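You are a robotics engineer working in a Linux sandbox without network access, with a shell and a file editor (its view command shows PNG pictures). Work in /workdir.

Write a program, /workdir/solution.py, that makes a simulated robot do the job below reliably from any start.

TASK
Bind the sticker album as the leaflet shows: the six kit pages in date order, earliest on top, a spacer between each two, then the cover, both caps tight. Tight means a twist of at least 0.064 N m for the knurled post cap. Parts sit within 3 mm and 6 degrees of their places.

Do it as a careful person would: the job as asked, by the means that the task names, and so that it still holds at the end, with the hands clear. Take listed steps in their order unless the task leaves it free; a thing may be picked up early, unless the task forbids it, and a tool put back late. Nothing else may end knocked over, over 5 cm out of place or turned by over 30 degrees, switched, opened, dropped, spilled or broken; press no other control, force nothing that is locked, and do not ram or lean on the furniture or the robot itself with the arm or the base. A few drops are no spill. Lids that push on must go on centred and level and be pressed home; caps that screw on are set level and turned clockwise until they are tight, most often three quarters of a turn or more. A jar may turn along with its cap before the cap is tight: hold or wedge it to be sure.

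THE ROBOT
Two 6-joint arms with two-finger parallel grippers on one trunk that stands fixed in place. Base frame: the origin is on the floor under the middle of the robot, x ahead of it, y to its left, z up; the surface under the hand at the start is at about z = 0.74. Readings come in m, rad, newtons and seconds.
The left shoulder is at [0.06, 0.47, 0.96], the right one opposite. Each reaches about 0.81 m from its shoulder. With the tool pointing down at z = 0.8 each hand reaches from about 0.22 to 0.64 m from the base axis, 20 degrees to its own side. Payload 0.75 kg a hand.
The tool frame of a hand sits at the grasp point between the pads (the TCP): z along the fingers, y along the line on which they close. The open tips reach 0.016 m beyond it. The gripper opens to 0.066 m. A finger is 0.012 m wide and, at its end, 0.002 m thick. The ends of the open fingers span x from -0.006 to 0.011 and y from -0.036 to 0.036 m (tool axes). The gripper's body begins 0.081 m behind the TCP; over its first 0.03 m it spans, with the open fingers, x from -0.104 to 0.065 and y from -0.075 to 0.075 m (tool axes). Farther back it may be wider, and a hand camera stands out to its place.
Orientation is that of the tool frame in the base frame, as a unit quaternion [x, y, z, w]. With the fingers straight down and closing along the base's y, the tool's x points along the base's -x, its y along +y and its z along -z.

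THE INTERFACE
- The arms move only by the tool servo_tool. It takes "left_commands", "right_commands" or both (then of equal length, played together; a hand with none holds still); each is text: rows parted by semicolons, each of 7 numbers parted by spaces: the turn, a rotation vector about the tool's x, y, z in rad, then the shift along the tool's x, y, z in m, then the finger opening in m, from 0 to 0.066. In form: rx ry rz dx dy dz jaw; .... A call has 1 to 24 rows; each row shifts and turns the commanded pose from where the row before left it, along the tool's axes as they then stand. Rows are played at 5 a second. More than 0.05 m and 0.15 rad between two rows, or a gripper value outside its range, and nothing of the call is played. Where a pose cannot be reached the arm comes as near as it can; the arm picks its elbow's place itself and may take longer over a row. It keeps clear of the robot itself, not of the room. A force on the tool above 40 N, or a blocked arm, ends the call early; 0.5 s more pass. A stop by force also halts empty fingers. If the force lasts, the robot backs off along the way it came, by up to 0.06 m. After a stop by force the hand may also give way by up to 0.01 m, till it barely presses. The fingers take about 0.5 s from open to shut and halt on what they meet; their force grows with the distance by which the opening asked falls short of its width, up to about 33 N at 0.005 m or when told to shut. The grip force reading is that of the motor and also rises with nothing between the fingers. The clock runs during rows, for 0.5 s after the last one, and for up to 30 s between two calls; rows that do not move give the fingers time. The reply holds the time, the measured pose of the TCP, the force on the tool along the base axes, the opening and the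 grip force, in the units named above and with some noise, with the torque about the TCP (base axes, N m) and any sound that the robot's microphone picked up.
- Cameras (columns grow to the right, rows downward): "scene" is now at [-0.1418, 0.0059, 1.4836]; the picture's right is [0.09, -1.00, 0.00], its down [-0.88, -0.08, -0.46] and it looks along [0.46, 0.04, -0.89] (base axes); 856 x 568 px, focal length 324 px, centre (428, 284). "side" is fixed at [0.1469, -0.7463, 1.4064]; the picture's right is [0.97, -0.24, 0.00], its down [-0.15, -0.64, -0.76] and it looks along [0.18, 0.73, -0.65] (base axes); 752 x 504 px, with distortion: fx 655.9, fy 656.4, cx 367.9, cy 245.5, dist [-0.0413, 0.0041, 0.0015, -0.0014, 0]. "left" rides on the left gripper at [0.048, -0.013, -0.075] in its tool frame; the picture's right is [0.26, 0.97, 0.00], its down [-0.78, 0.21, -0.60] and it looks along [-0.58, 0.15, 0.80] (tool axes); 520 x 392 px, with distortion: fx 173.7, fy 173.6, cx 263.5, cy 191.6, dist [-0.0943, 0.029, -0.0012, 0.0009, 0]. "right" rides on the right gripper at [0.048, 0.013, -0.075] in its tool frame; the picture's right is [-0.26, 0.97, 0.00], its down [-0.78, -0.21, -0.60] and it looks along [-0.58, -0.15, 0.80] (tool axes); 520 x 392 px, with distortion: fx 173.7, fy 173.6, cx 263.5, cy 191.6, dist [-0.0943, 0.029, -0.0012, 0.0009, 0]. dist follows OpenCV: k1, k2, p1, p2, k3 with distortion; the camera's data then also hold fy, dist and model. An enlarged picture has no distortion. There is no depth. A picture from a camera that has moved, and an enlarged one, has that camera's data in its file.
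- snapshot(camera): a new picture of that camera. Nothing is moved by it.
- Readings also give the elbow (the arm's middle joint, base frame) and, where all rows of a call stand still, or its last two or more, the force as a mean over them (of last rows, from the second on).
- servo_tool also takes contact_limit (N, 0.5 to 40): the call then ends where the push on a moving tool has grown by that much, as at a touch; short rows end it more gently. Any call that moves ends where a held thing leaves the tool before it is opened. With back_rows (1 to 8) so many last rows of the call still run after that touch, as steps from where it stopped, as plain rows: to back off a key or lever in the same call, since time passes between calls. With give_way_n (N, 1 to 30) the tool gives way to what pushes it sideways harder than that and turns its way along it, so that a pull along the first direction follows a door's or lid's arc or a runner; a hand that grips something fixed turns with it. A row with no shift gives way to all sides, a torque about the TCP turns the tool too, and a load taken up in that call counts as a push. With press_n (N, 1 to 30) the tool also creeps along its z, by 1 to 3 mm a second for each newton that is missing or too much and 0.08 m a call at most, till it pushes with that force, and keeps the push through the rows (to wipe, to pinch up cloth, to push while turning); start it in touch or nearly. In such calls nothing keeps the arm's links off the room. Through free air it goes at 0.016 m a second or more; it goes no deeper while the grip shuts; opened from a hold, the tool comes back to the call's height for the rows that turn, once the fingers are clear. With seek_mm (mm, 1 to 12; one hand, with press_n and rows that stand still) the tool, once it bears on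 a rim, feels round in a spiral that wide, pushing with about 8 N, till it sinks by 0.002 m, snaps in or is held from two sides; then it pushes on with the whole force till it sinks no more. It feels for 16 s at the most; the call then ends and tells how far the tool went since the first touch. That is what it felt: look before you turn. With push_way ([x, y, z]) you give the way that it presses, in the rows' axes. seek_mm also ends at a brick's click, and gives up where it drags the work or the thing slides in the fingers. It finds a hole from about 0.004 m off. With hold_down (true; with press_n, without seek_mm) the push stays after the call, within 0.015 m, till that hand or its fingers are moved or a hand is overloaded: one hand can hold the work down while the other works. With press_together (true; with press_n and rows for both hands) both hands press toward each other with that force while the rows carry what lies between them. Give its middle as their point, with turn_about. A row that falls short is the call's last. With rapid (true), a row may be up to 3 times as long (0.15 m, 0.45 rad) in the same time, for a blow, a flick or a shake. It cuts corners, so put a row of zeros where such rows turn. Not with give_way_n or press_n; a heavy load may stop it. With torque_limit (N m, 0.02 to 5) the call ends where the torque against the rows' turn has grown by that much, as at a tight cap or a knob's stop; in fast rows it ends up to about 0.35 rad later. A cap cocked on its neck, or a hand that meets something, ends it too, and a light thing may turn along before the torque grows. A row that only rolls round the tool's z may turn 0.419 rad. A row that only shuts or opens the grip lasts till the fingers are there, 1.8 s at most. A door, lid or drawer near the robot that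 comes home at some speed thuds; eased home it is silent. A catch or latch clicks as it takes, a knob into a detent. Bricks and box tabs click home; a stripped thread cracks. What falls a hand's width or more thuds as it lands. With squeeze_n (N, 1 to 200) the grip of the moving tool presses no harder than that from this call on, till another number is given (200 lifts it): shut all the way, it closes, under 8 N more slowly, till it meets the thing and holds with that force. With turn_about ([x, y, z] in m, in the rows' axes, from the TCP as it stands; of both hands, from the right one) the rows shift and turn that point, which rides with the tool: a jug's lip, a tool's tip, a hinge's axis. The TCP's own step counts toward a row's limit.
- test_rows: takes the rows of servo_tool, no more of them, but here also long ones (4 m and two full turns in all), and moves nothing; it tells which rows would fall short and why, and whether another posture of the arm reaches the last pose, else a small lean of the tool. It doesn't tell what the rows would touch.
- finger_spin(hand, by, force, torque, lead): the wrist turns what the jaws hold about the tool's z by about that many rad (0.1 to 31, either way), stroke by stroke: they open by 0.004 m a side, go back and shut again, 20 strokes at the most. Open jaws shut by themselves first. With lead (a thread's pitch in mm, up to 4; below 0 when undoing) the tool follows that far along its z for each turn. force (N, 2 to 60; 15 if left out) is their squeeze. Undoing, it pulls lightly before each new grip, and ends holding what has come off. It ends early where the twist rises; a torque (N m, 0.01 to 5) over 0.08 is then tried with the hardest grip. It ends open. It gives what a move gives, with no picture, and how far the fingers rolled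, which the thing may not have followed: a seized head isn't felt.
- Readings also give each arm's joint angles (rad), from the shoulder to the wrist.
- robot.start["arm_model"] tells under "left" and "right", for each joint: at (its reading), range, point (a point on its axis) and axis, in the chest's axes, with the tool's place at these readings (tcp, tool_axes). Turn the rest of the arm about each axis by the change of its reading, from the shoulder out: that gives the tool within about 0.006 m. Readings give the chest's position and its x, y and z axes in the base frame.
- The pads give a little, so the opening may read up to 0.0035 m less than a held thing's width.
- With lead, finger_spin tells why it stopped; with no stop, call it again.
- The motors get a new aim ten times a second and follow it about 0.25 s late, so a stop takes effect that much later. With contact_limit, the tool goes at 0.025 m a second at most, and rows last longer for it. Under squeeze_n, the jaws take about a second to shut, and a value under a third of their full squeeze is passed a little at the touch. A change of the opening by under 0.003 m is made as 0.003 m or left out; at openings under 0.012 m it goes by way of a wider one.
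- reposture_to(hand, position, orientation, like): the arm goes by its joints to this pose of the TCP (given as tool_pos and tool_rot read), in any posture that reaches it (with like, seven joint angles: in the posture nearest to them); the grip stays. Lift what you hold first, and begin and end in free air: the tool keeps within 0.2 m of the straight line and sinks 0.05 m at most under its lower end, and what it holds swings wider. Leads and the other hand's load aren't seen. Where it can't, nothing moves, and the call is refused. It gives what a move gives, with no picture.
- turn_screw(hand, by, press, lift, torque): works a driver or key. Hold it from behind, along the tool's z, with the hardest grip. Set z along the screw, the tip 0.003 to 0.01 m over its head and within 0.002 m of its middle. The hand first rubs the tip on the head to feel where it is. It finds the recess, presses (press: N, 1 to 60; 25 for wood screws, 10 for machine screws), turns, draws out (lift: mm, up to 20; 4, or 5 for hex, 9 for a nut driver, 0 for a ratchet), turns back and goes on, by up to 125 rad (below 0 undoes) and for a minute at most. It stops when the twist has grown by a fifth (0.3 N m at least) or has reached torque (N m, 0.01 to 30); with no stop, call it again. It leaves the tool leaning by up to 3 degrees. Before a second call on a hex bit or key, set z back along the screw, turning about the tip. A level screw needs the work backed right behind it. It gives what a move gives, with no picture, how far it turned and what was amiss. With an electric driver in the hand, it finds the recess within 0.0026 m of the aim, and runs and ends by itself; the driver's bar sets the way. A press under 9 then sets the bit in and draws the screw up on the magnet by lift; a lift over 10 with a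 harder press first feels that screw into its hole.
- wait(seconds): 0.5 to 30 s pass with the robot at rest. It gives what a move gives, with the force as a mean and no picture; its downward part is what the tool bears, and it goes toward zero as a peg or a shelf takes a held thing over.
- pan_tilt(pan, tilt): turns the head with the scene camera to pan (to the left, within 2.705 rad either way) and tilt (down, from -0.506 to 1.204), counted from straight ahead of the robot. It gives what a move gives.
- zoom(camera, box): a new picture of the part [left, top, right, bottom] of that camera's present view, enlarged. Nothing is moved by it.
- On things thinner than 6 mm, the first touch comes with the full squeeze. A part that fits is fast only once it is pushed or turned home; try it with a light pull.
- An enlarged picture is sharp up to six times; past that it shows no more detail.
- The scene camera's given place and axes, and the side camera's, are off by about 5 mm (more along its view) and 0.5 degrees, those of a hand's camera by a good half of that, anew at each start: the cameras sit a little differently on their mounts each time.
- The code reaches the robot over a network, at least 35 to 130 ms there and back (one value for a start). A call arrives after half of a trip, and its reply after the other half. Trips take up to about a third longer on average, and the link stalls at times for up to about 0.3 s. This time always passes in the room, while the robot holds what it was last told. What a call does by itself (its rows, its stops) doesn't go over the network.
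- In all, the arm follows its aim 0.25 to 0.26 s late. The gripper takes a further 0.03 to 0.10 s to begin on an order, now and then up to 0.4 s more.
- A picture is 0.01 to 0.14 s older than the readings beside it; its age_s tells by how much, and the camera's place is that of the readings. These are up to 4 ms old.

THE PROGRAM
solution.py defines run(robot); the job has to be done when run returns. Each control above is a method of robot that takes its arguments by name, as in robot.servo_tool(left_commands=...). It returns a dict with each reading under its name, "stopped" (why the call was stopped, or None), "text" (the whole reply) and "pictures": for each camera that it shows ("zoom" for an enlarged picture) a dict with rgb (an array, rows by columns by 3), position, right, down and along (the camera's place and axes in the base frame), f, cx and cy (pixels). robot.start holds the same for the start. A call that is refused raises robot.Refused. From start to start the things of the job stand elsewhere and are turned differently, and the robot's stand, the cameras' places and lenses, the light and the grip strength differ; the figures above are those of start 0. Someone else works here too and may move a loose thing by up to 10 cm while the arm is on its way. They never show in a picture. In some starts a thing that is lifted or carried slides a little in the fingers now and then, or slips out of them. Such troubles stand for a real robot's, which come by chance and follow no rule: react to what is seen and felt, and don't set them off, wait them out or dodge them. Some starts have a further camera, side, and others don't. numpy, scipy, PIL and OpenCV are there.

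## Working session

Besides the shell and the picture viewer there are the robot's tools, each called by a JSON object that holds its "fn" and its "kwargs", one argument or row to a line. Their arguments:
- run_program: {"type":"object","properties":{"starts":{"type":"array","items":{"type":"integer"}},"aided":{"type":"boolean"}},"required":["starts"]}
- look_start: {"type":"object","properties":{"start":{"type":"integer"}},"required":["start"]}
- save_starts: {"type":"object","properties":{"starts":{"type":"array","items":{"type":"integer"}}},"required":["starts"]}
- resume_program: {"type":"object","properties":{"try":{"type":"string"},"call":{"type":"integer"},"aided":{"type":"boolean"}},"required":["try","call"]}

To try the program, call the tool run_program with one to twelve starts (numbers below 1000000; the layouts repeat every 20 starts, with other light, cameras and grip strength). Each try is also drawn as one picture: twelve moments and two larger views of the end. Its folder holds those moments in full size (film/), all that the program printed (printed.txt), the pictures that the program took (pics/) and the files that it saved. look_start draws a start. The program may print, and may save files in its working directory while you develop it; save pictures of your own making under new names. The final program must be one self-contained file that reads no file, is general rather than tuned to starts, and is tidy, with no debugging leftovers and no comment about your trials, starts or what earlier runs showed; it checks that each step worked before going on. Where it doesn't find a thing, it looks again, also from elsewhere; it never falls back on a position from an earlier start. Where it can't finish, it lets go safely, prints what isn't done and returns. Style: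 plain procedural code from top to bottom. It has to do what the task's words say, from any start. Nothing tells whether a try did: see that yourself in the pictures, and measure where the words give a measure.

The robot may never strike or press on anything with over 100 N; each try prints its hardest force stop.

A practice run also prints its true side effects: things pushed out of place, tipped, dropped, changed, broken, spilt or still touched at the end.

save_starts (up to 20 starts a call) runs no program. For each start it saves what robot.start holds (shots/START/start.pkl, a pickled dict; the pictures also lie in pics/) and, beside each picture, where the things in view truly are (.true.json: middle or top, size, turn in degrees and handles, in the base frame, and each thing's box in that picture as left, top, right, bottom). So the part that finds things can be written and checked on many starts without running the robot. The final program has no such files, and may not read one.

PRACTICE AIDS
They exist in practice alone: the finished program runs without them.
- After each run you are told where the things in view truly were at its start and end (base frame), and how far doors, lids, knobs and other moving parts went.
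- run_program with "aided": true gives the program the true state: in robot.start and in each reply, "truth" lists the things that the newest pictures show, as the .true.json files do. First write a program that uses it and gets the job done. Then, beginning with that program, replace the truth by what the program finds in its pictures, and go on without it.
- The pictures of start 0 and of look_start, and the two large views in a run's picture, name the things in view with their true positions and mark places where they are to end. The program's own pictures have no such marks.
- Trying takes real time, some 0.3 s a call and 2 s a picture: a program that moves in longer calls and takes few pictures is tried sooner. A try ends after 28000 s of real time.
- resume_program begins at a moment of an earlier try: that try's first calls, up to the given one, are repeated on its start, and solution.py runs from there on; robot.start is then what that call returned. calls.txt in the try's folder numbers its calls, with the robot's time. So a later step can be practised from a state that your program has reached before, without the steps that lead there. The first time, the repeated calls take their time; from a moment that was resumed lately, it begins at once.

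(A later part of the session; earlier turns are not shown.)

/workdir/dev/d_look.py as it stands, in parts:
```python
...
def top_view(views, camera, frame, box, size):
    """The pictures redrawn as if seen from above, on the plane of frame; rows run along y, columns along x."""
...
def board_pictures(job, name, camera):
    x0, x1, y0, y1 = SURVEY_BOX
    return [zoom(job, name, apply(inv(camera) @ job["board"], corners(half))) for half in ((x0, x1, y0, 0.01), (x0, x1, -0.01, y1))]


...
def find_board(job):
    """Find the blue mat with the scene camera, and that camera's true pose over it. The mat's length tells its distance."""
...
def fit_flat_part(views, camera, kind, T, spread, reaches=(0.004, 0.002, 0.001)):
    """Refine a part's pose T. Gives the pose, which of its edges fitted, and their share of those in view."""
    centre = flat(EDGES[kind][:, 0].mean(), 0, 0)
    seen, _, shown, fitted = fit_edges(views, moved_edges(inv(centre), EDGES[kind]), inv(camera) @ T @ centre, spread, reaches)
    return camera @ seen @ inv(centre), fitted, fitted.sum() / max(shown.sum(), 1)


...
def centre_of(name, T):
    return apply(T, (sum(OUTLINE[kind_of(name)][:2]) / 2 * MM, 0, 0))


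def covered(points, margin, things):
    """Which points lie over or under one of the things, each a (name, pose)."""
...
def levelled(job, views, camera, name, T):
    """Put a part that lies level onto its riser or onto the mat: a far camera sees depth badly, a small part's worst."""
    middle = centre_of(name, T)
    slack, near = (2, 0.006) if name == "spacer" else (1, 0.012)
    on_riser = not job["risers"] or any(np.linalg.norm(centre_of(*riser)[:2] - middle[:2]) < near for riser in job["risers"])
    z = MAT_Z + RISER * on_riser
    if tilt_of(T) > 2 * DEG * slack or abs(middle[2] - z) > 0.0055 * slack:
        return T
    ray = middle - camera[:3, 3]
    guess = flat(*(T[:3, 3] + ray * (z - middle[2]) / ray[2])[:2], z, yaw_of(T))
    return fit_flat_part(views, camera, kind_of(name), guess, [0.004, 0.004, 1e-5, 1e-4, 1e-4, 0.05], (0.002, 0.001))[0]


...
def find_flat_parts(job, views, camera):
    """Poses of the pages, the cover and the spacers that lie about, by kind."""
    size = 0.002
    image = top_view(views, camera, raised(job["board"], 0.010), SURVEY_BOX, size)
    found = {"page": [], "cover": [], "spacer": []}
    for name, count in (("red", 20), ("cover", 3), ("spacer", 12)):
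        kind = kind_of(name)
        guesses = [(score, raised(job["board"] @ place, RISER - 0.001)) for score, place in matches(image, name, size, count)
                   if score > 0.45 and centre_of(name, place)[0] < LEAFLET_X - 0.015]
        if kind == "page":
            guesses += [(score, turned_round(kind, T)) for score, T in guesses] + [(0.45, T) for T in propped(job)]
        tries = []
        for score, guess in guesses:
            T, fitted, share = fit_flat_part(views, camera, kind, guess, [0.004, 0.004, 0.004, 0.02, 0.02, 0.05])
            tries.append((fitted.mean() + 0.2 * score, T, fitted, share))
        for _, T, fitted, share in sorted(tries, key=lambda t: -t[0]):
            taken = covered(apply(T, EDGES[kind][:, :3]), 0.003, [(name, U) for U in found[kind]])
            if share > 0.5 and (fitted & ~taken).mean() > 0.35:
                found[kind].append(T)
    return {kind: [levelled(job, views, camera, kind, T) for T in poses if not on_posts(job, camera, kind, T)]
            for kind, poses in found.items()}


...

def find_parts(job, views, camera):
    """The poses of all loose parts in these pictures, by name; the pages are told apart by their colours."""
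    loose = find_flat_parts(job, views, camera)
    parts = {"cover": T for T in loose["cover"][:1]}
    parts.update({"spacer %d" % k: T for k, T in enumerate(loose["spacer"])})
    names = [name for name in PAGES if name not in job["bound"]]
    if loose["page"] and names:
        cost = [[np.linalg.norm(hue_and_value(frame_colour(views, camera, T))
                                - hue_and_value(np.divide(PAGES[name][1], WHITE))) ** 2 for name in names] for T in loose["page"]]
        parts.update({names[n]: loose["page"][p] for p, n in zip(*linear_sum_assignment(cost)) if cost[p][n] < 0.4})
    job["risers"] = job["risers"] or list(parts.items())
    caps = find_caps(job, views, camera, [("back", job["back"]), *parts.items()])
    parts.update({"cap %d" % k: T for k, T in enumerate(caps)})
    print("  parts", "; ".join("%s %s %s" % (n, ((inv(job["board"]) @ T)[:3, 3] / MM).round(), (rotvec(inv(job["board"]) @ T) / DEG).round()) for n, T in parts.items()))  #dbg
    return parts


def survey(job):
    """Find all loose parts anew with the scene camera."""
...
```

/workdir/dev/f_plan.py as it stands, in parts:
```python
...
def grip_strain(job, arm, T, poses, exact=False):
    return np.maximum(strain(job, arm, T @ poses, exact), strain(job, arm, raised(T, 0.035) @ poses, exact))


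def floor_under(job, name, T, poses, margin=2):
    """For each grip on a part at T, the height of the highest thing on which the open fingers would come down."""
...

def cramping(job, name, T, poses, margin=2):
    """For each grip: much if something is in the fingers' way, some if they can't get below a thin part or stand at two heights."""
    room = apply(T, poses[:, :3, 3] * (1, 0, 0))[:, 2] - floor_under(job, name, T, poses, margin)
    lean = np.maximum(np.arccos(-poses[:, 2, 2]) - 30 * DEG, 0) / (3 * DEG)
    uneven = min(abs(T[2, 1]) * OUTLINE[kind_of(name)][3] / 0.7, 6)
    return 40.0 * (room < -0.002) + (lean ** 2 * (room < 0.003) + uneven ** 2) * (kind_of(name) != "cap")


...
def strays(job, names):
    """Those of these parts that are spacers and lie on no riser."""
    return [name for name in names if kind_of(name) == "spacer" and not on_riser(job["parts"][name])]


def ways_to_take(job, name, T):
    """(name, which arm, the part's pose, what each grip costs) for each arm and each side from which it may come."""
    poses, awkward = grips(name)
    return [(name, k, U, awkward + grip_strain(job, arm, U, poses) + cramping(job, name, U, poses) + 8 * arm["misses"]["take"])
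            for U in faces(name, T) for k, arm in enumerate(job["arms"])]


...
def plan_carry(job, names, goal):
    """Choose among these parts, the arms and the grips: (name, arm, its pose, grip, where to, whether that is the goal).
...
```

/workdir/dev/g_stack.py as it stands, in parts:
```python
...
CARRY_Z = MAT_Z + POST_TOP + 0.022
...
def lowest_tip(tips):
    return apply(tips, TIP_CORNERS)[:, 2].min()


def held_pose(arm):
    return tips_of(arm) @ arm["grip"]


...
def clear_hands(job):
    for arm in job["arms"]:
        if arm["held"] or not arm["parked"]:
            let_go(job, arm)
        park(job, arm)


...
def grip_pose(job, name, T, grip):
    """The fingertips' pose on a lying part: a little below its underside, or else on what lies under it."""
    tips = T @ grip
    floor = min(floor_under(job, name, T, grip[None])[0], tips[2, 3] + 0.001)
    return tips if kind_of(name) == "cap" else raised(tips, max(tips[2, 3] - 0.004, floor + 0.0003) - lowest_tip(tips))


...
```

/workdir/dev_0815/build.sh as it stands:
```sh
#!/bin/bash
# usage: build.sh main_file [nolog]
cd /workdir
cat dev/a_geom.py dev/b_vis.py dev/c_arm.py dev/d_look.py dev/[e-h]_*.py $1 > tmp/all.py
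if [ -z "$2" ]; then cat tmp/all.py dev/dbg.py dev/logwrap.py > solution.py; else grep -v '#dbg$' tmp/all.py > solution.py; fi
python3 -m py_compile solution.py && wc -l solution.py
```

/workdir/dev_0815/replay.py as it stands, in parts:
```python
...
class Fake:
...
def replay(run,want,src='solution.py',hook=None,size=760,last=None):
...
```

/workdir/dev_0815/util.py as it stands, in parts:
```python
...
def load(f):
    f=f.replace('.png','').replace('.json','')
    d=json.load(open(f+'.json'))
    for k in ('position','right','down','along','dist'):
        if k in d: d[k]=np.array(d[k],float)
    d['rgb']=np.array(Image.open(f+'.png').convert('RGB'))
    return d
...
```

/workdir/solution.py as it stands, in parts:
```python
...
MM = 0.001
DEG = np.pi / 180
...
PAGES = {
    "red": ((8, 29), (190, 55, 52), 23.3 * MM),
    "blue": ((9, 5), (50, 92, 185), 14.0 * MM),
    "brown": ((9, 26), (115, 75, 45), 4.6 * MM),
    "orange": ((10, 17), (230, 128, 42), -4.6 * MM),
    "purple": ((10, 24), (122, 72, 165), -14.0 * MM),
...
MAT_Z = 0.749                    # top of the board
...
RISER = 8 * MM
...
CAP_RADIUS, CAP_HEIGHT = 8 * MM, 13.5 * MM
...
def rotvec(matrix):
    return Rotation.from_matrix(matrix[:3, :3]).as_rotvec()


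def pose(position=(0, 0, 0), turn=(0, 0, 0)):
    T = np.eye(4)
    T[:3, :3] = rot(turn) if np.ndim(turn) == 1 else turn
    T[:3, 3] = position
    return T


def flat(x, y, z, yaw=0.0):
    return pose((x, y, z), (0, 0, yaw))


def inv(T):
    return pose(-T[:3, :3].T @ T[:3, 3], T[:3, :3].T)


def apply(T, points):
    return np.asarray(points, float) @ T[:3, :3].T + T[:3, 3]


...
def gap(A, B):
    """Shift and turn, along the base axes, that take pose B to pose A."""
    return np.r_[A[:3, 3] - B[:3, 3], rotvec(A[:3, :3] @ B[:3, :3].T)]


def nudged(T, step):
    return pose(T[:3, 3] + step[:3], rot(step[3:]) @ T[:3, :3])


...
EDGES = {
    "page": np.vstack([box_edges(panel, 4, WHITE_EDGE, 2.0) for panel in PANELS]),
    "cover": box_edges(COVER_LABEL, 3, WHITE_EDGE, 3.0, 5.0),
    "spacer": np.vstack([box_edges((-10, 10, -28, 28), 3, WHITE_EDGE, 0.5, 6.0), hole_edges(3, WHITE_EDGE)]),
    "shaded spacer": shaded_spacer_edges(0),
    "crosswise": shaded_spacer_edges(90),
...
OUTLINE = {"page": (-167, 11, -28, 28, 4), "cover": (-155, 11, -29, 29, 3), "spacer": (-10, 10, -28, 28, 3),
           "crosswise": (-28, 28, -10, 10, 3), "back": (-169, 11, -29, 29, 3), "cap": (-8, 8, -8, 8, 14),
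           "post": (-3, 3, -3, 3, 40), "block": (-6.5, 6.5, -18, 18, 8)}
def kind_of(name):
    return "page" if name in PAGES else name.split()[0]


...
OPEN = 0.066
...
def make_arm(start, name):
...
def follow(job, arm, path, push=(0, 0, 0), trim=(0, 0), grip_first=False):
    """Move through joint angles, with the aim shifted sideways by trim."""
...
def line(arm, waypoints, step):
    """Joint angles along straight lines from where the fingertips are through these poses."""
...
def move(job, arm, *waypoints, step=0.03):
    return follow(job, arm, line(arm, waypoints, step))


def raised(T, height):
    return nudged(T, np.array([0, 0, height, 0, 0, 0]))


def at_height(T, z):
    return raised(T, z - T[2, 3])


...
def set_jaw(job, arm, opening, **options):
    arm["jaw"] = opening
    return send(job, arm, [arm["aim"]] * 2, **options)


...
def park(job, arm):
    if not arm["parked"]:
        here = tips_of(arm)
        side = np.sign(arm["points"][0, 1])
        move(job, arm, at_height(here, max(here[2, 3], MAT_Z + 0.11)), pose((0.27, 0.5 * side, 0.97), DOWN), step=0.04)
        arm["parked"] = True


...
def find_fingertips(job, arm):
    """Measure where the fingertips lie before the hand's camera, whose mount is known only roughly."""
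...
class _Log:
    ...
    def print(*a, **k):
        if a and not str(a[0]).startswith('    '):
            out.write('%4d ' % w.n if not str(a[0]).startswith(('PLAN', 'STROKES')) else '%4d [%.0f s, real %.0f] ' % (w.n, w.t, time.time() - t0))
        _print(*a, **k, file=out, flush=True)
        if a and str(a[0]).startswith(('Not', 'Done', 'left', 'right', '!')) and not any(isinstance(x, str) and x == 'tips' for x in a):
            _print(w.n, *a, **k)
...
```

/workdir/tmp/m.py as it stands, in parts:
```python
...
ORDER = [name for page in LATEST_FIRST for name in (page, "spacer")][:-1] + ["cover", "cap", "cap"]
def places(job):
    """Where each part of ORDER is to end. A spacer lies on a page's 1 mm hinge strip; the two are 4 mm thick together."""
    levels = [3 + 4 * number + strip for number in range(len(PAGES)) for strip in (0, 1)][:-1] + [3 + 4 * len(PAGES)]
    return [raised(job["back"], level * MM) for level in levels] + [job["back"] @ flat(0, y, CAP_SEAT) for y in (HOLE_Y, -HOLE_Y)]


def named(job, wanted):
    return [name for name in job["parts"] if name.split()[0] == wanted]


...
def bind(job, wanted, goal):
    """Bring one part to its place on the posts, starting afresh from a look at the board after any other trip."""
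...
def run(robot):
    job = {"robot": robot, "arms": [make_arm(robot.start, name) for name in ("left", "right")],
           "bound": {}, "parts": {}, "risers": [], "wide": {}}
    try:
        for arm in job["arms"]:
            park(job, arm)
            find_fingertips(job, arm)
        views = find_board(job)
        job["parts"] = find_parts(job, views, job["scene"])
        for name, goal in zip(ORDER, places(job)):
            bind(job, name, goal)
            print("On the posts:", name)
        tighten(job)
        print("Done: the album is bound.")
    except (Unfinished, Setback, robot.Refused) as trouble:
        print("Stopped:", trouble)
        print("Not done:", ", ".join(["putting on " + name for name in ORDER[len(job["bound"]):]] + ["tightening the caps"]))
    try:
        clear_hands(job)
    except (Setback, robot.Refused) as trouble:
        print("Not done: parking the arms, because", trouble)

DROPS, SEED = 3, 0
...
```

```bash
cd /workdir; for r in runs/03[3-8]_* runs/04[23]_*; do echo "== $r: $(grep -E 'PLAN|stopped|Trying|On the' $r/debug.txt | sed -E 's/.*PLAN ([a-z]+)( [0-9])? (l|r).*direct.*/\1\3/; s/.*PLAN ([a-z]+)( [0-9])? (l|r).*array.*/~\1\3/; s/.*On the.*/|/; s/.*held thing.*/SLIP/; s/.*stopped.*/STOP/; s/.*Trying.*/TRY/' | tr '\n' ' ' | cut -c1-420)"; done
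```

```text
== runs/033_start3: 
== runs/034_start34: greenl ~spacerr spacerr purpler ~spacerr spacerr orangel ~spacerl spacerr brownl ~spacerl spacerr bluer SLIP bluer ~spacerl spacerr redl coverr capl capl capr 
== runs/034_start38: greenl ~spacerl spacerl ~purpler purplel ~spacerl spacerl orangel ~spacerl spacerl brownl SLIP brownl ~spacerr spacerl ~bluer bluel ~spacerr spacerl redl ~coverr coverl capl capl TRY TRY TRY TRY 
== runs/035_start35: capr 
== runs/035_start38: capl 
== runs/036_start35: capr 
== runs/036_start38: capl 
== runs/037_start23: greenl ~spacerl spacerl purpler ~spacerl spacerl orangel ~spacerl spacerl brownl ~spacerr spacerl bluer ~spacerr spacerl redl coverr capl capl TRY TRY TRY TRY 
== runs/037_start58: greenl ~spacerr spacerl ~purpler purplel ~spacerr spacerl orangel ~spacerl spacerl brownl ~spacerl spacerl ~bluer bluel TRY TRY TRY TRY TRY TRY TRY TRY TRY TRY 
== runs/038_start58: ~spacerl spacerl redl ~coverr coverl capl capl 
== runs/042_start2003: greenl | spacerl | purpler | ~spacerl spacerl ~spacerl spacerl spacerl spacerl spacerl spacerl spacerl spacerl spacerl spacerl 
== runs/042_start2009: ~greenl greenr | spacerr | purpler | spacerr | oranger | spacerr | ~brownl brownr | ~spacerl spacerr | bluer | ~spacerl spacerr | redr | coverr | capr | capr | 
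== runs/042_start2011: ~greenl greenr | spacerr | purpler | spacerr | oranger | spacerr | ~brownl brownr | ~spacerl spacerr | bluer | ~spacerl spacerr | ~redl redr | coverr | capr | capr | 
== runs/042_start2024: ~greenl greenr | spacerr | purpler | spacerr | oranger | spacerr | ~brownl brownr | ~spacerl spacerr | bluer | ~spacerl spacerr | redl | coverr | capr capr | capr | 
== runs/043_start2008: ~greenl greenr | spacerr | purpler | ~spacerl spacerr | oranger | ~spacerl spacerr | ~brownl brownr SLIP brownr | ~spacerl spacerr | bluer | ~spacerr spacerr | ~redl redr | coverr | capr | capr | 
== runs/043_start2012: greenl | spacerr | purpler | spacerr | oranger | spacerr | ~brownl brownr | ~spacerl spacerr spacerr | bluer | ~spacerl spacerr | redl | coverr | capr | capr | 
== runs/043_start2015: ~greenl greenr | spacerr | purpler | ~spacerl spacerr | oranger | ~spacerl spacerr | ~brownl brownr | ~spacerr spacerr | bluer | ~spacerr spacerr | ~redl redr | coverr | capr | capr | 
== runs/043_start2016: ~greenl greenr | spacerr | purpler | spacerr | oranger | spacerr | ~brownl brownr | ~spacerl spacerr | bluer | ~spacerl spacerr | redr | coverr | capr | capr | 
== runs/043_start2017: greenl | ~spacerr spacerr | purpler | ~spacerr spacerr | orangel | ~spacerl spacerr | brownl | ~spacerl spacerr | bluer | ~spacerl spacerr | redl | coverr | capr | capr | 
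== runs/043_start2018: greenl | ~spacerr spacerl | ~purpler SLIP ~purpler purplel | ~spacerr spacerl | orangel | ~spacerl spacerl | brownl SLIP brownl | ~spacerl spacerl | ~bluer bluel | ~spacerl spacerl | redl | ~coverr coverl | capl | capl | 
== runs/043_start2022: greenl | spacerl | purpler | ~spacerl spacerl | orangel | ~spacerl spacerl | brownl | ~spacerr spacerl | bluer | ~spacerr spacerl | redl | coverr | capl | capl | 
== runs/043_start2023: greenl | spacerl | purpler | spacerl | orangel | ~spacerl spacerl | brownl | ~spacerr spacerl SLIP ~spacerr spacerl | bluer | spacerl spacerl spacerl ~spacerr spacerl STOP ~spacerr spacerl STOP ~spacerr spacerl STOP spacerl STOP ~spacerr STOP spacerl STOP 
```

```bash
cd /workdir; grep -H END runs/04[234]_*/debug.txt | cut -c1-80; for r in runs/04[234]_*; do echo $r $(stat -c %y $r/film.png | cut -c12-19) $(wc -l < $r/calls.txt); done; cat dev/state.py; cat dev/exp19.py; cat dev/dbg.py dev/logwrap.py
```

```text
runs/042_start2003/debug.txt:END sim 508 real 868
runs/042_start2009/debug.txt:END sim 1192 real 3474
runs/042_start2011/debug.txt:END sim 1192 real 3782
runs/042_start2024/debug.txt:END sim 1210 real 3818
runs/043_start2008/debug.txt:END sim 1490 real 4541
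runs/043_start2012/debug.txt:END sim 1195 real 3704
runs/043_start2015/debug.txt:END sim 1416 real 4339
runs/043_start2016/debug.txt:END sim 1252 real 3652
runs/043_start2017/debug.txt:END sim 1410 real 4632
runs/043_start2018/debug.txt:END sim 1688 real 5420
runs/043_start2022/debug.txt:END sim 1256 real 4184
runs/043_start2023/debug.txt:END sim 917 real 2129
runs/044_start3100/debug.txt:END sim 190 real 377
runs/044_start3101/debug.txt:END sim 294 real 621
runs/044_start3102/debug.txt:END sim 411 real 819
runs/044_start3103/debug.txt:END sim 202 real 477
runs/044_start3104/debug.txt:END sim 221 real 499
runs/044_start3108/debug.txt:END sim 220 real 490
runs/044_start3110/debug.txt:END sim 241 real 518
runs/044_start3114/debug.txt:END sim 234 real 527
runs/044_start3115/debug.txt:END sim 280 real 600
runs/044_start3118/debug.txt:END sim 30 real 279
runs/042_start2003 00:00:00 340
runs/042_start2009 00:00:00 933
runs/042_start2011 00:00:00 976
runs/042_start2024 00:00:00 976
runs/043_start2008 00:00:00 1168
runs/043_start2012 00:00:00 925
runs/043_start2015 00:00:00 1217
runs/043_start2016 00:00:00 972
runs/043_start2017 00:00:00 1174
runs/043_start2018 00:00:00 1406
runs/043_start2022 00:00:00 1066
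runs/043_start2023 00:00:00 691
runs/044_start3100 00:00:00 106
runs/044_start3101 00:00:00 192
runs/044_start3102 00:00:00 267
runs/044_start3103 00:00:00 142
runs/044_start3104 00:00:00 155
runs/044_start3108 00:00:00 145
runs/044_start3110 00:00:00 162
runs/044_start3114 00:00:00 164
runs/044_start3115 00:00:00 188
runs/044_start3118 00:00:00 32
"""state.py RUN [call]: replay a run with its own code, write the job as it was when call+1 was asked for to tmp/state_RUN.py"""
import sys,pickle,base64,zlib,io,contextlib; sys.path.insert(0,'/workdir/dev'); import replay
run=sys.argv[1]; last=int(sys.argv[2]) if len(sys.argv)>2 else 10**9
G=replay.load_code(f'runs/{run}/solution.py'); F=replay.Fake(run); F.L=[e for e in F.L if e[0]<=last]
keep={}
park=G['park']
def p(job,arm): keep['job']=job; return park(job,arm)
G['park']=p; G['print']=lambda *a,**k:None
send=G['send']
def s(job,arm,aims,**o):
    if F.i>=len(F.L): raise replay.End()
    return send(job,arm,aims,**o)
G['send']=s
try: G['run'](F)
except replay.End: pass
job=dict(keep['job']); job.pop('robot')
import numpy as np
job['wide']={k:{**v,'rgb':np.zeros(v['rgb'].shape,np.uint8)} for k,v in job['wide'].items()}
print(F.i,len(F.L),list(job['parts']),list(job['bound']))
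open(f'tmp/state_{run}.py','w').write('\n\ndef saved_job(robot):\n    import pickle, base64, zlib\n    return {**pickle.loads(zlib.decompress(base64.b64decode(%r))), "robot": robot}\n'%base64.b64encode(zlib.compress(pickle.dumps(job))))


def run(robot):
    job = saved_job(robot)
    for arm in job["arms"]:
        note_readings(arm, robot.start)
        arm["parked"] = True
    todo = list(zip(ORDER, places(job)))[len(job["bound"]):]
    name, goal = todo[0]
    try:
        assert in_place(job, job["arms"][0], name, goal)
        job["bound"][name] = goal
        for name, goal in todo[1:]:
            bind(job, name, goal)
        tighten(job)
        print("Done: the album is bound.")
    except (Unfinished, Setback, robot.Refused) as trouble:
        print("Stopped:", trouble)
        print("Not done")
    clear_hands(job)


UNITS = np.array([MM] * 3 + [DEG] * 3)
np.set_printoptions(suppress=True, precision=2, linewidth=200)


def report(what, arm, T, job):
    out = ""
    for x in getattr(job["robot"], "truth", None) or []:
        if "board" in x["name"] or "back" in x["name"]:
            out += " %s %s y%d t%d" % (x["name"].split()[1][1], ",".join("%d" % round(v * 1000) for v in x["centre"]), x["yaw"], x["tilt"])
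    print("  " + what, (gap(tips_of(arm), T) / UNITS).round(1), arm["force"].round(), "%.2f" % arm["torque"][2], out)


class _Log:
    def __init__(s, robot):
        s.r = robot; s.start = robot.start; s.Refused = robot.Refused; s.log = []; s.n = 0; s.t = 0
    def __getattr__(s, name):
        f = getattr(s.r, name)
        def g(**kw):
            s.n += 1
            r = f(**kw)
            s.t = r.get('time', s.t)
            s.truth = r.get('truth')
            import time
            s.log.append((s.n, name, kw, {'real': time.time(), **{k: v for k, v in r.items() if k != 'pictures'}}))
            return r
        return g
    def save(s):
        import pickle
        pickle.dump(({k: v for k, v in s.start.items() if k != 'pictures'}, s.log), open('log.pkl', 'wb'))


_run, _print = run, print


def run(robot):
    global print
    import traceback, time
    t0 = time.time()
    w = _Log(robot)
    out = open('debug.txt', 'w')
    def print(*a, **k):
        if a and not str(a[0]).startswith('    '):
            out.write('%4d ' % w.n if not str(a[0]).startswith(('PLAN', 'STROKES')) else '%4d [%.0f s, real %.0f] ' % (w.n, w.t, time.time() - t0))
        _print(*a, **k, file=out, flush=True)
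        if a and str(a[0]).startswith(('Not', 'Done', 'left', 'right', '!')) and not any(isinstance(x, str) and x == 'tips' for x in a):
            _print(w.n, *a, **k)
    try:
        _run(w)
    except Exception:
        _print(traceback.format_exc()[-700:])
    finally:
        out.write('END sim %.0f real %.0f' % (w.t, time.time() - t0))
        out.close()
        w.save()
```

```bash
cd /workdir; cp -r dev dev_0845; python3 - <<'E'
import re
def sub(f,a,b):
    s=open(f).read(); assert s.count(a)==1,(f,a,s.count(a)); open(f,'w').write(s.replace(a,b))
sub('dev/d_look.py','''            tries.append((fitted.mean() + 0.2 * score, T, fitted, share))
        for _, T, fitted, share in sorted(tries, key=lambda t: -t[0]):
            taken = covered(apply(T, EDGES[kind][:, :3]), 0.003, [(name, U) for U in found[kind]])
            if share > 0.5 and (fitted & ~taken).mean() > 0.35:
''','''            tries.append((fitted.mean() + 0.2 * score, T, fitted, share > 0.5 + 0.05 * (kind == "spacer")))
            for slant in (-20 * DEG, 20 * DEG) * bool(kind == "spacer" and share < 0.7):
                T, fitted, share = fit_flat_part(views, camera, kind, guess @ pose(turn=(0, slant, 0)), [0.004] * 3 + [0.15, 0.2, 0.08])
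                tries.append((fitted.mean() + 0.2 * score - 0.1, T, fitted, share > 0.76))
        for _, T, fitted, good in sorted(tries, key=lambda t: -t[0]):
            taken = covered(apply(T, EDGES[kind][:, :3]), 0.003, [(name, U) for U in found[kind]])
            if good and (fitted & ~taken).mean() > 0.35:
''')
sub('dev/d_look.py','''    parts.update({"spacer %d" % k: T for k, T in enumerate(loose["spacer"])})
''','''    unbound = len(PAGES) - 1 - sum(kind_of(name) == "spacer" for name in job["bound"])
    parts.update({"spacer %d" % k: T for k, T in enumerate(loose["spacer"][:unbound])})
''')
sub('dev/d_look.py','''    on_riser = not job["risers"] or any(np.linalg.norm(centre_of(*riser)[:2] - middle[:2]) < near for riser in job["risers"])
    z = MAT_Z + RISER * on_riser
''','''    at_riser = not job["risers"] or any(np.linalg.norm(centre_of(*riser)[:2] - middle[:2]) < near for riser in job["risers"])
    z = MAT_Z + RISER * at_riser
''')
sub('dev/d_look.py','''def find_parts(job, views, camera):''','''def cap_on_cover(job, views):
    """The place of a cap on the bound cover, or None. The flowers have its colour, so it is told by the change in the picture."""
    box, top = (-0.165, -0.012, -0.04, 0.04), raised(job["bound"]["cover"], OUTLINE["cover"][4] * MM)
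    before, now = (top_view(each, job["scene"], raised(top, CAP_HEIGHT / 2), box, MM) for each in (job["bare cover"], views))
    changed = np.linalg.norm(now - before * np.median(now / (before + 1)), axis=2) > 35
    score = cv2.GaussianBlur(changed.astype(np.float32), (0, 0), 6)
    row, column = np.unravel_index(score.argmax(), score.shape)
    print("ON COVER %.2f" % score.max(), box[0] / MM + column, box[2] / MM + row)  #dbg
    place = top @ flat(box[0] + column * MM, box[2] + row * MM, 0)
    return place if score.max() > 0.35 and covered(place[:3, 3], 0, [("cover", top)]) else None


def find_parts(job, views, camera):''')
sub('dev/d_look.py','''    job["parts"] = find_parts(job, views, job["scene"])
''','''    job["parts"] = find_parts(job, views, job["scene"])
    dropped = cap_on_cover(job, views) if "cover" in job["bound"] else None
    if dropped is not None:
        job["parts"]["cap dropped"] = dropped
''')
sub('dev/f_plan.py','''def cramping(job, name, T, poses, margin=2):''','''def pinches_two(job, name, T, poses):
    """For each grip: whether the part lies on another that the fingers would pass on both sides, and so might grip as well."""
    floor = floor_under(job, name, T, poses)
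    lies_on_it = abs(apply(T, poses[:, :3, 3] * (1, 0, 0))[:, 2] - floor) < 0.002
    return lies_on_it & (floor_under(job, name, T, poses, -7) < floor - 0.002) & (kind_of(name) != "cap")


def cramping(job, name, T, poses, margin=2):''')
sub('dev/f_plan.py','''    return [(name, k, U, awkward + grip_strain(job, arm, U, poses) + cramping(job, name, U, poses) + 8 * arm["misses"]["take"])
            for U in faces(name, T) for k, arm in enumerate(job["arms"])]
''','''    sides = [(U, awkward + cramping(job, name, U, poses) + 25 * pinches_two(job, name, U, poses)) for U in faces(name, T)]
    return [(name, k, U, cost + grip_strain(job, arm, U, poses) + 8 * arm["misses"]["take"])
            for U, cost in sides for k, arm in enumerate(job["arms"])]
''')
sub('dev/g_stack.py','''    return tips if kind_of(name) == "cap" else raised(tips, max(tips[2, 3] - 0.004, floor + 0.0003) - lowest_tip(tips))
''','''    floor += 0.0013 if pinches_two(job, name, T, grip[None])[0] else 0.0003
    return tips if kind_of(name) == "cap" else raised(tips, max(tips[2, 3] - 0.004, floor) - lowest_tip(tips))
''')
sub('dev/main.py','''            print("On the posts:", name)
''','''            print("On the posts:", name)
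            if name == "cover":
                job["bare cover"] = board_pictures(job, "scene", job["scene"])
''')
E
cat > dev/exp22.py <<'E'


class _Jaw:
    def __init__(s, k): s.k = k
    def __float__(s):
        s.k -= 1
        return 0.0 if s.k >= 0 else OPEN


_thread, _todo = thread, []


def thread(job, arm, posts):
    if not _todo:
        return _thread(job, arm, posts)
    share, dx, dy, dyaw = _todo.pop()
    over = at_height(posts, CARRY_Z + 0.004 - 0.022 * (kind_of(arm["held"]) == "cap"))
    here = at_height(held_pose(arm), over[2, 3])
    move(job, arm, here @ inv(arm["grip"]))
    there = nudged(here, min(share + 0.2, 0.85) * gap(over, here) + np.array([dx, dy, 0, 0, 0, dyaw]))
    path = line(arm, [there @ inv(arm["grip"])], 0.03)
    arm["jaw"] = _Jaw(max(len(path) - 3, 0))
    print("! dropping", arm["held"], "%.2f" % share)
    try:
        follow(job, arm, path)
    finally:
        set_jaw(job, arm, OPEN)
        set_jaw(job, arm, 0.0)
    return False


def run(robot):
    import pickle
    job = {"robot": robot, "arms": [make_arm(robot.start, name) for name in ("left", "right")],
           "bound": {}, "parts": {}, "risers": [], "wide": {}}
    key = int(robot.start["pictures"]["scene"]["rgb"].sum())
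    rng = np.random.default_rng(key + SEED)
    mode = MODES.get(key, "spacer")
    print("! mode", mode)
    for arm in job["arms"]:
        park(job, arm)
        find_fingertips(job, arm)
    views = find_board(job)
    job["parts"] = find_parts(job, views, job["scene"])
    import time
    t0 = time.time()
    try:
        if mode == "cap":
            bind(job, "cover", raised(job["back"], 0.003))
            job["bare cover"] = board_pictures(job, "scene", job["scene"])
            todo = [("cap", goal) for goal in places(job)[-2:]]
        elif mode == "spacer":
            todo = [("spacer", raised(job["back"], 0.003 * (k + 1))) for k in range(3)]
        else:
            todo = list(zip(ORDER, places(job)))[:5]
        for k, (name, goal) in enumerate(todo):
            if time.time() - t0 > LIMIT:
                break
            if mode != "page" or k:
                _todo.append((rng.uniform(0.1, 0.65) if mode != "cap" else rng.uniform(0.25, 0.6), rng.uniform(-0.02, 0), rng.uniform(-0.015, 0.015), rng.uniform(-0.2, 0.2)))
            bind(job, name, goal)
            print("! recovered", name)
    except (Unfinished, Setback, robot.Refused) as trouble:
        print("! FAILED", trouble)
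    clear_hands(job)
    pickle.dump({k: v for k, v in job.items() if k != "robot"}, open("job.pkl", "wb"))
E
cat > dev/mkexp.sh <<'E'
#!/bin/bash
# mkexp.sh "start:mode start:mode ..." SEED LIMIT
cd /workdir
M=$(python3 - "$1" <<'P'
import sys,pickle
print({int(pickle.load(open('shots/%s/start.pkl'%x.split(':')[0],'rb'))['pictures']['scene']['rgb'].sum()):x.split(':')[1] for x in sys.argv[1].split()})
P
)
(sed 's/for _ in range(12):/for _ in range(5):/; s/for attempt in range(5):/for attempt in range(3):/' dev/main.py; echo; echo "MODES, SEED, LIMIT = $M, $2, $3"; cat dev/exp22.py) > tmp/m.py; dev/build.sh tmp/m.py
E
chmod +x dev/mkexp.sh; dev/build.sh dev/main.py; cat > tmp/t10.py <<'E'
import sys,time,glob,pickle; sys.path.insert(0,'/workdir/dev'); sys.argv=['x','solution.py']; import board_test as B, numpy as np, util, cv2, replay
G=B.G; globals().update({k:v for k,v in G.items() if k not in('print','__name__')}); G['print']=lambda *a:print(*a) if a[0]=='PLAN' else 0
for run,p,fix in (('044_start3100',44,None),('044_start3102',None,43)):
    job=pickle.load(open(f'runs/{run}/job.pkl','rb')); F=replay.Fake(run)
    fs=[f'runs/{run}/pics/%03d_zoom.png'%k for k in (p,p+1)] if p else [F.files[fix-1],F.files[fix]]
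    job['robot']=B.R(fs); t=time.time(); survey(job); print(time.time()-t)
    for n,T in job['parts'].items():
        if n.startswith('spacer'): print(n,((inv(job['board'])@T)[:3,3]*1000).round(),(rotvec(inv(job['board'])@T)*57.3).round())
    for a in job['arms']: a['misses']={'take':0,'thread':0}
    t=time.time(); plan_carry(job,strays(job,named(job,'spacer'))[:1],raised(job['back'],.003)); print(time.time()-t)
E
python3 tmp/t10.py
```

```text
1819 solution.py
11.077151775360107
spacer 0 [-100.  210.    8.] [ 0.  0. -0.]
spacer 1 [-100.  120.    8.] [ 0. -0.  0.]
spacer 2 [-100.  300.    8.] [ 0. -0. -0.]
spacer 3 [-100. -300.    8.] [-0. -0. -0.]
spacer 4 [ -86. -191.    6.] [-0. 24.  1.]
PLAN spacer 4 right cost 25.7 x 0 pitch 18 direct yaws 2 0 d 567
1.991457462310791
10.734832763671875
spacer 0 [-100. -210.    8.] [-0. -0.  0.]
spacer 1 [-100. -300.    8.] [-0. -0. -0.]
spacer 2 [-100.  210.    8.] [ 0. -0.  0.]
spacer 3 [-100.  300.    8.] [ -0.  -0. 180.]
spacer 4 [-2. 41. 12.] [ -2.  -1. 179.]
PLAN crosswise spacer 4 left cost 17.7 x 0 pitch 9 (array([-0.1 ,  0.12,  0.01]), -80)
1.9255573749542236
```

{"fn": "save_starts", "kwargs": {
  "starts": [3100,3102,3201,3204,3205,3207,3210,3213,3214,3203,3206,3208,3209,3211,3212,3216,3217,3219]
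}}

```text
shots/3100: start.pkl, pics/000_scene.true.json, pics/000_right.true.json, pics/000_left.true.json, pics/000_side.true.json
shots/3102: start.pkl, pics/000_scene.true.json, pics/000_right.true.json, pics/000_left.true.json, pics/000_side.true.json
shots/3201: start.pkl, pics/000_scene.true.json, pics/000_right.true.json, pics/000_left.true.json, pics/000_side.true.json
shots/3204: start.pkl, pics/000_scene.true.json, pics/000_right.true.json, pics/000_left.true.json, pics/000_side.true.json
shots/3205: start.pkl, pics/000_scene.true.json, pics/000_right.true.json, pics/000_left.true.json, pics/000_side.true.json
shots/3207: start.pkl, pics/000_scene.true.json, pics/000_right.true.json, pics/000_left.true.json, pics/000_side.true.json
shots/3210: start.pkl, pics/000_scene.true.json, pics/000_right.true.json, pics/000_left.true.json, pics/000_side.true.json
shots/3213: start.pkl, pics/000_scene.true.json, pics/000_right.true.json, pics/000_left.true.json, pics/000_side.true.json
shots/3214: start.pkl, pics/000_scene.true.json, pics/000_right.true.json, pics/000_left.true.json, pics/000_side.true.json
shots/3203: start.pkl, pics/000_scene.true.json, pics/000_right.true.json, pics/000_left.true.json, pics/000_side.true.json
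shots/3206: start.pkl, pics/000_scene.true.json, pics/000_right.true.json, pics/000_left.true.json, pics/000_side.true.json
shots/3208: start.pkl, pics/000_scene.true.json, pics/000_right.true.json, pics/000_left.true.json, pics/000_side.true.json
shots/3209: start.pkl, pics/000_scene.true.json, pics/000_right.true.json, pics/000_left.true.json, pics/000_side.true.json
shots/3211: start.pkl, pics/000_scene.true.json, pics/000_right.true.json, pics/000_left.true.json, pics/000_side.true.json
shots/3212: start.pkl, pics/000_scene.true.json, pics/000_right.true.json, pics/000_left.true.json, pics/000_side.true.json
shots/3216: start.pkl, pics/000_scene.true.json, pics/000_right.true.json, pics/000_left.true.json, pics/000_side.true.json
shots/3217: start.pkl, pics/000_scene.true.json, pics/000_right.true.json, pics/000_left.true.json, pics/000_side.true.json
shots/3219: start.pkl, pics/000_scene.true.json, pics/000_right.true.json, pics/000_left.true.json, pics/000_side.true.json
```

```bash
cd /workdir; wc -l dev/[a-h]_*.py dev/main.py; dev/mkexp.sh "3100:spacer 3102:spacer 3201:cap 3204:cap 3205:cap 3210:cap 3214:cap 3203:cap 3207:page 3213:page 3217:page 3219:page" 0 420; grep "^MODES" solution.py
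```

```text
  100 dev/a_geom.py
  254 dev/b_vis.py
  225 dev/c_arm.py
  280 dev/d_look.py
  167 dev/e_hand.py
  160 dev/f_plan.py
  321 dev/g_stack.py
  168 dev/h_caps.py
   88 dev/main.py
 1763 total
1887 solution.py
MODES, SEED, LIMIT = {197494987: 'spacer', 187427066: 'spacer', 157465517: 'cap', 184408462: 'cap', 143743089: 'cap', 197567135: 'cap', 150308649: 'cap', 197043585: 'cap', 171210590: 'page', 172368446: 'page', 168680833: 'page', 173660091: 'page'}, 0, 420
```

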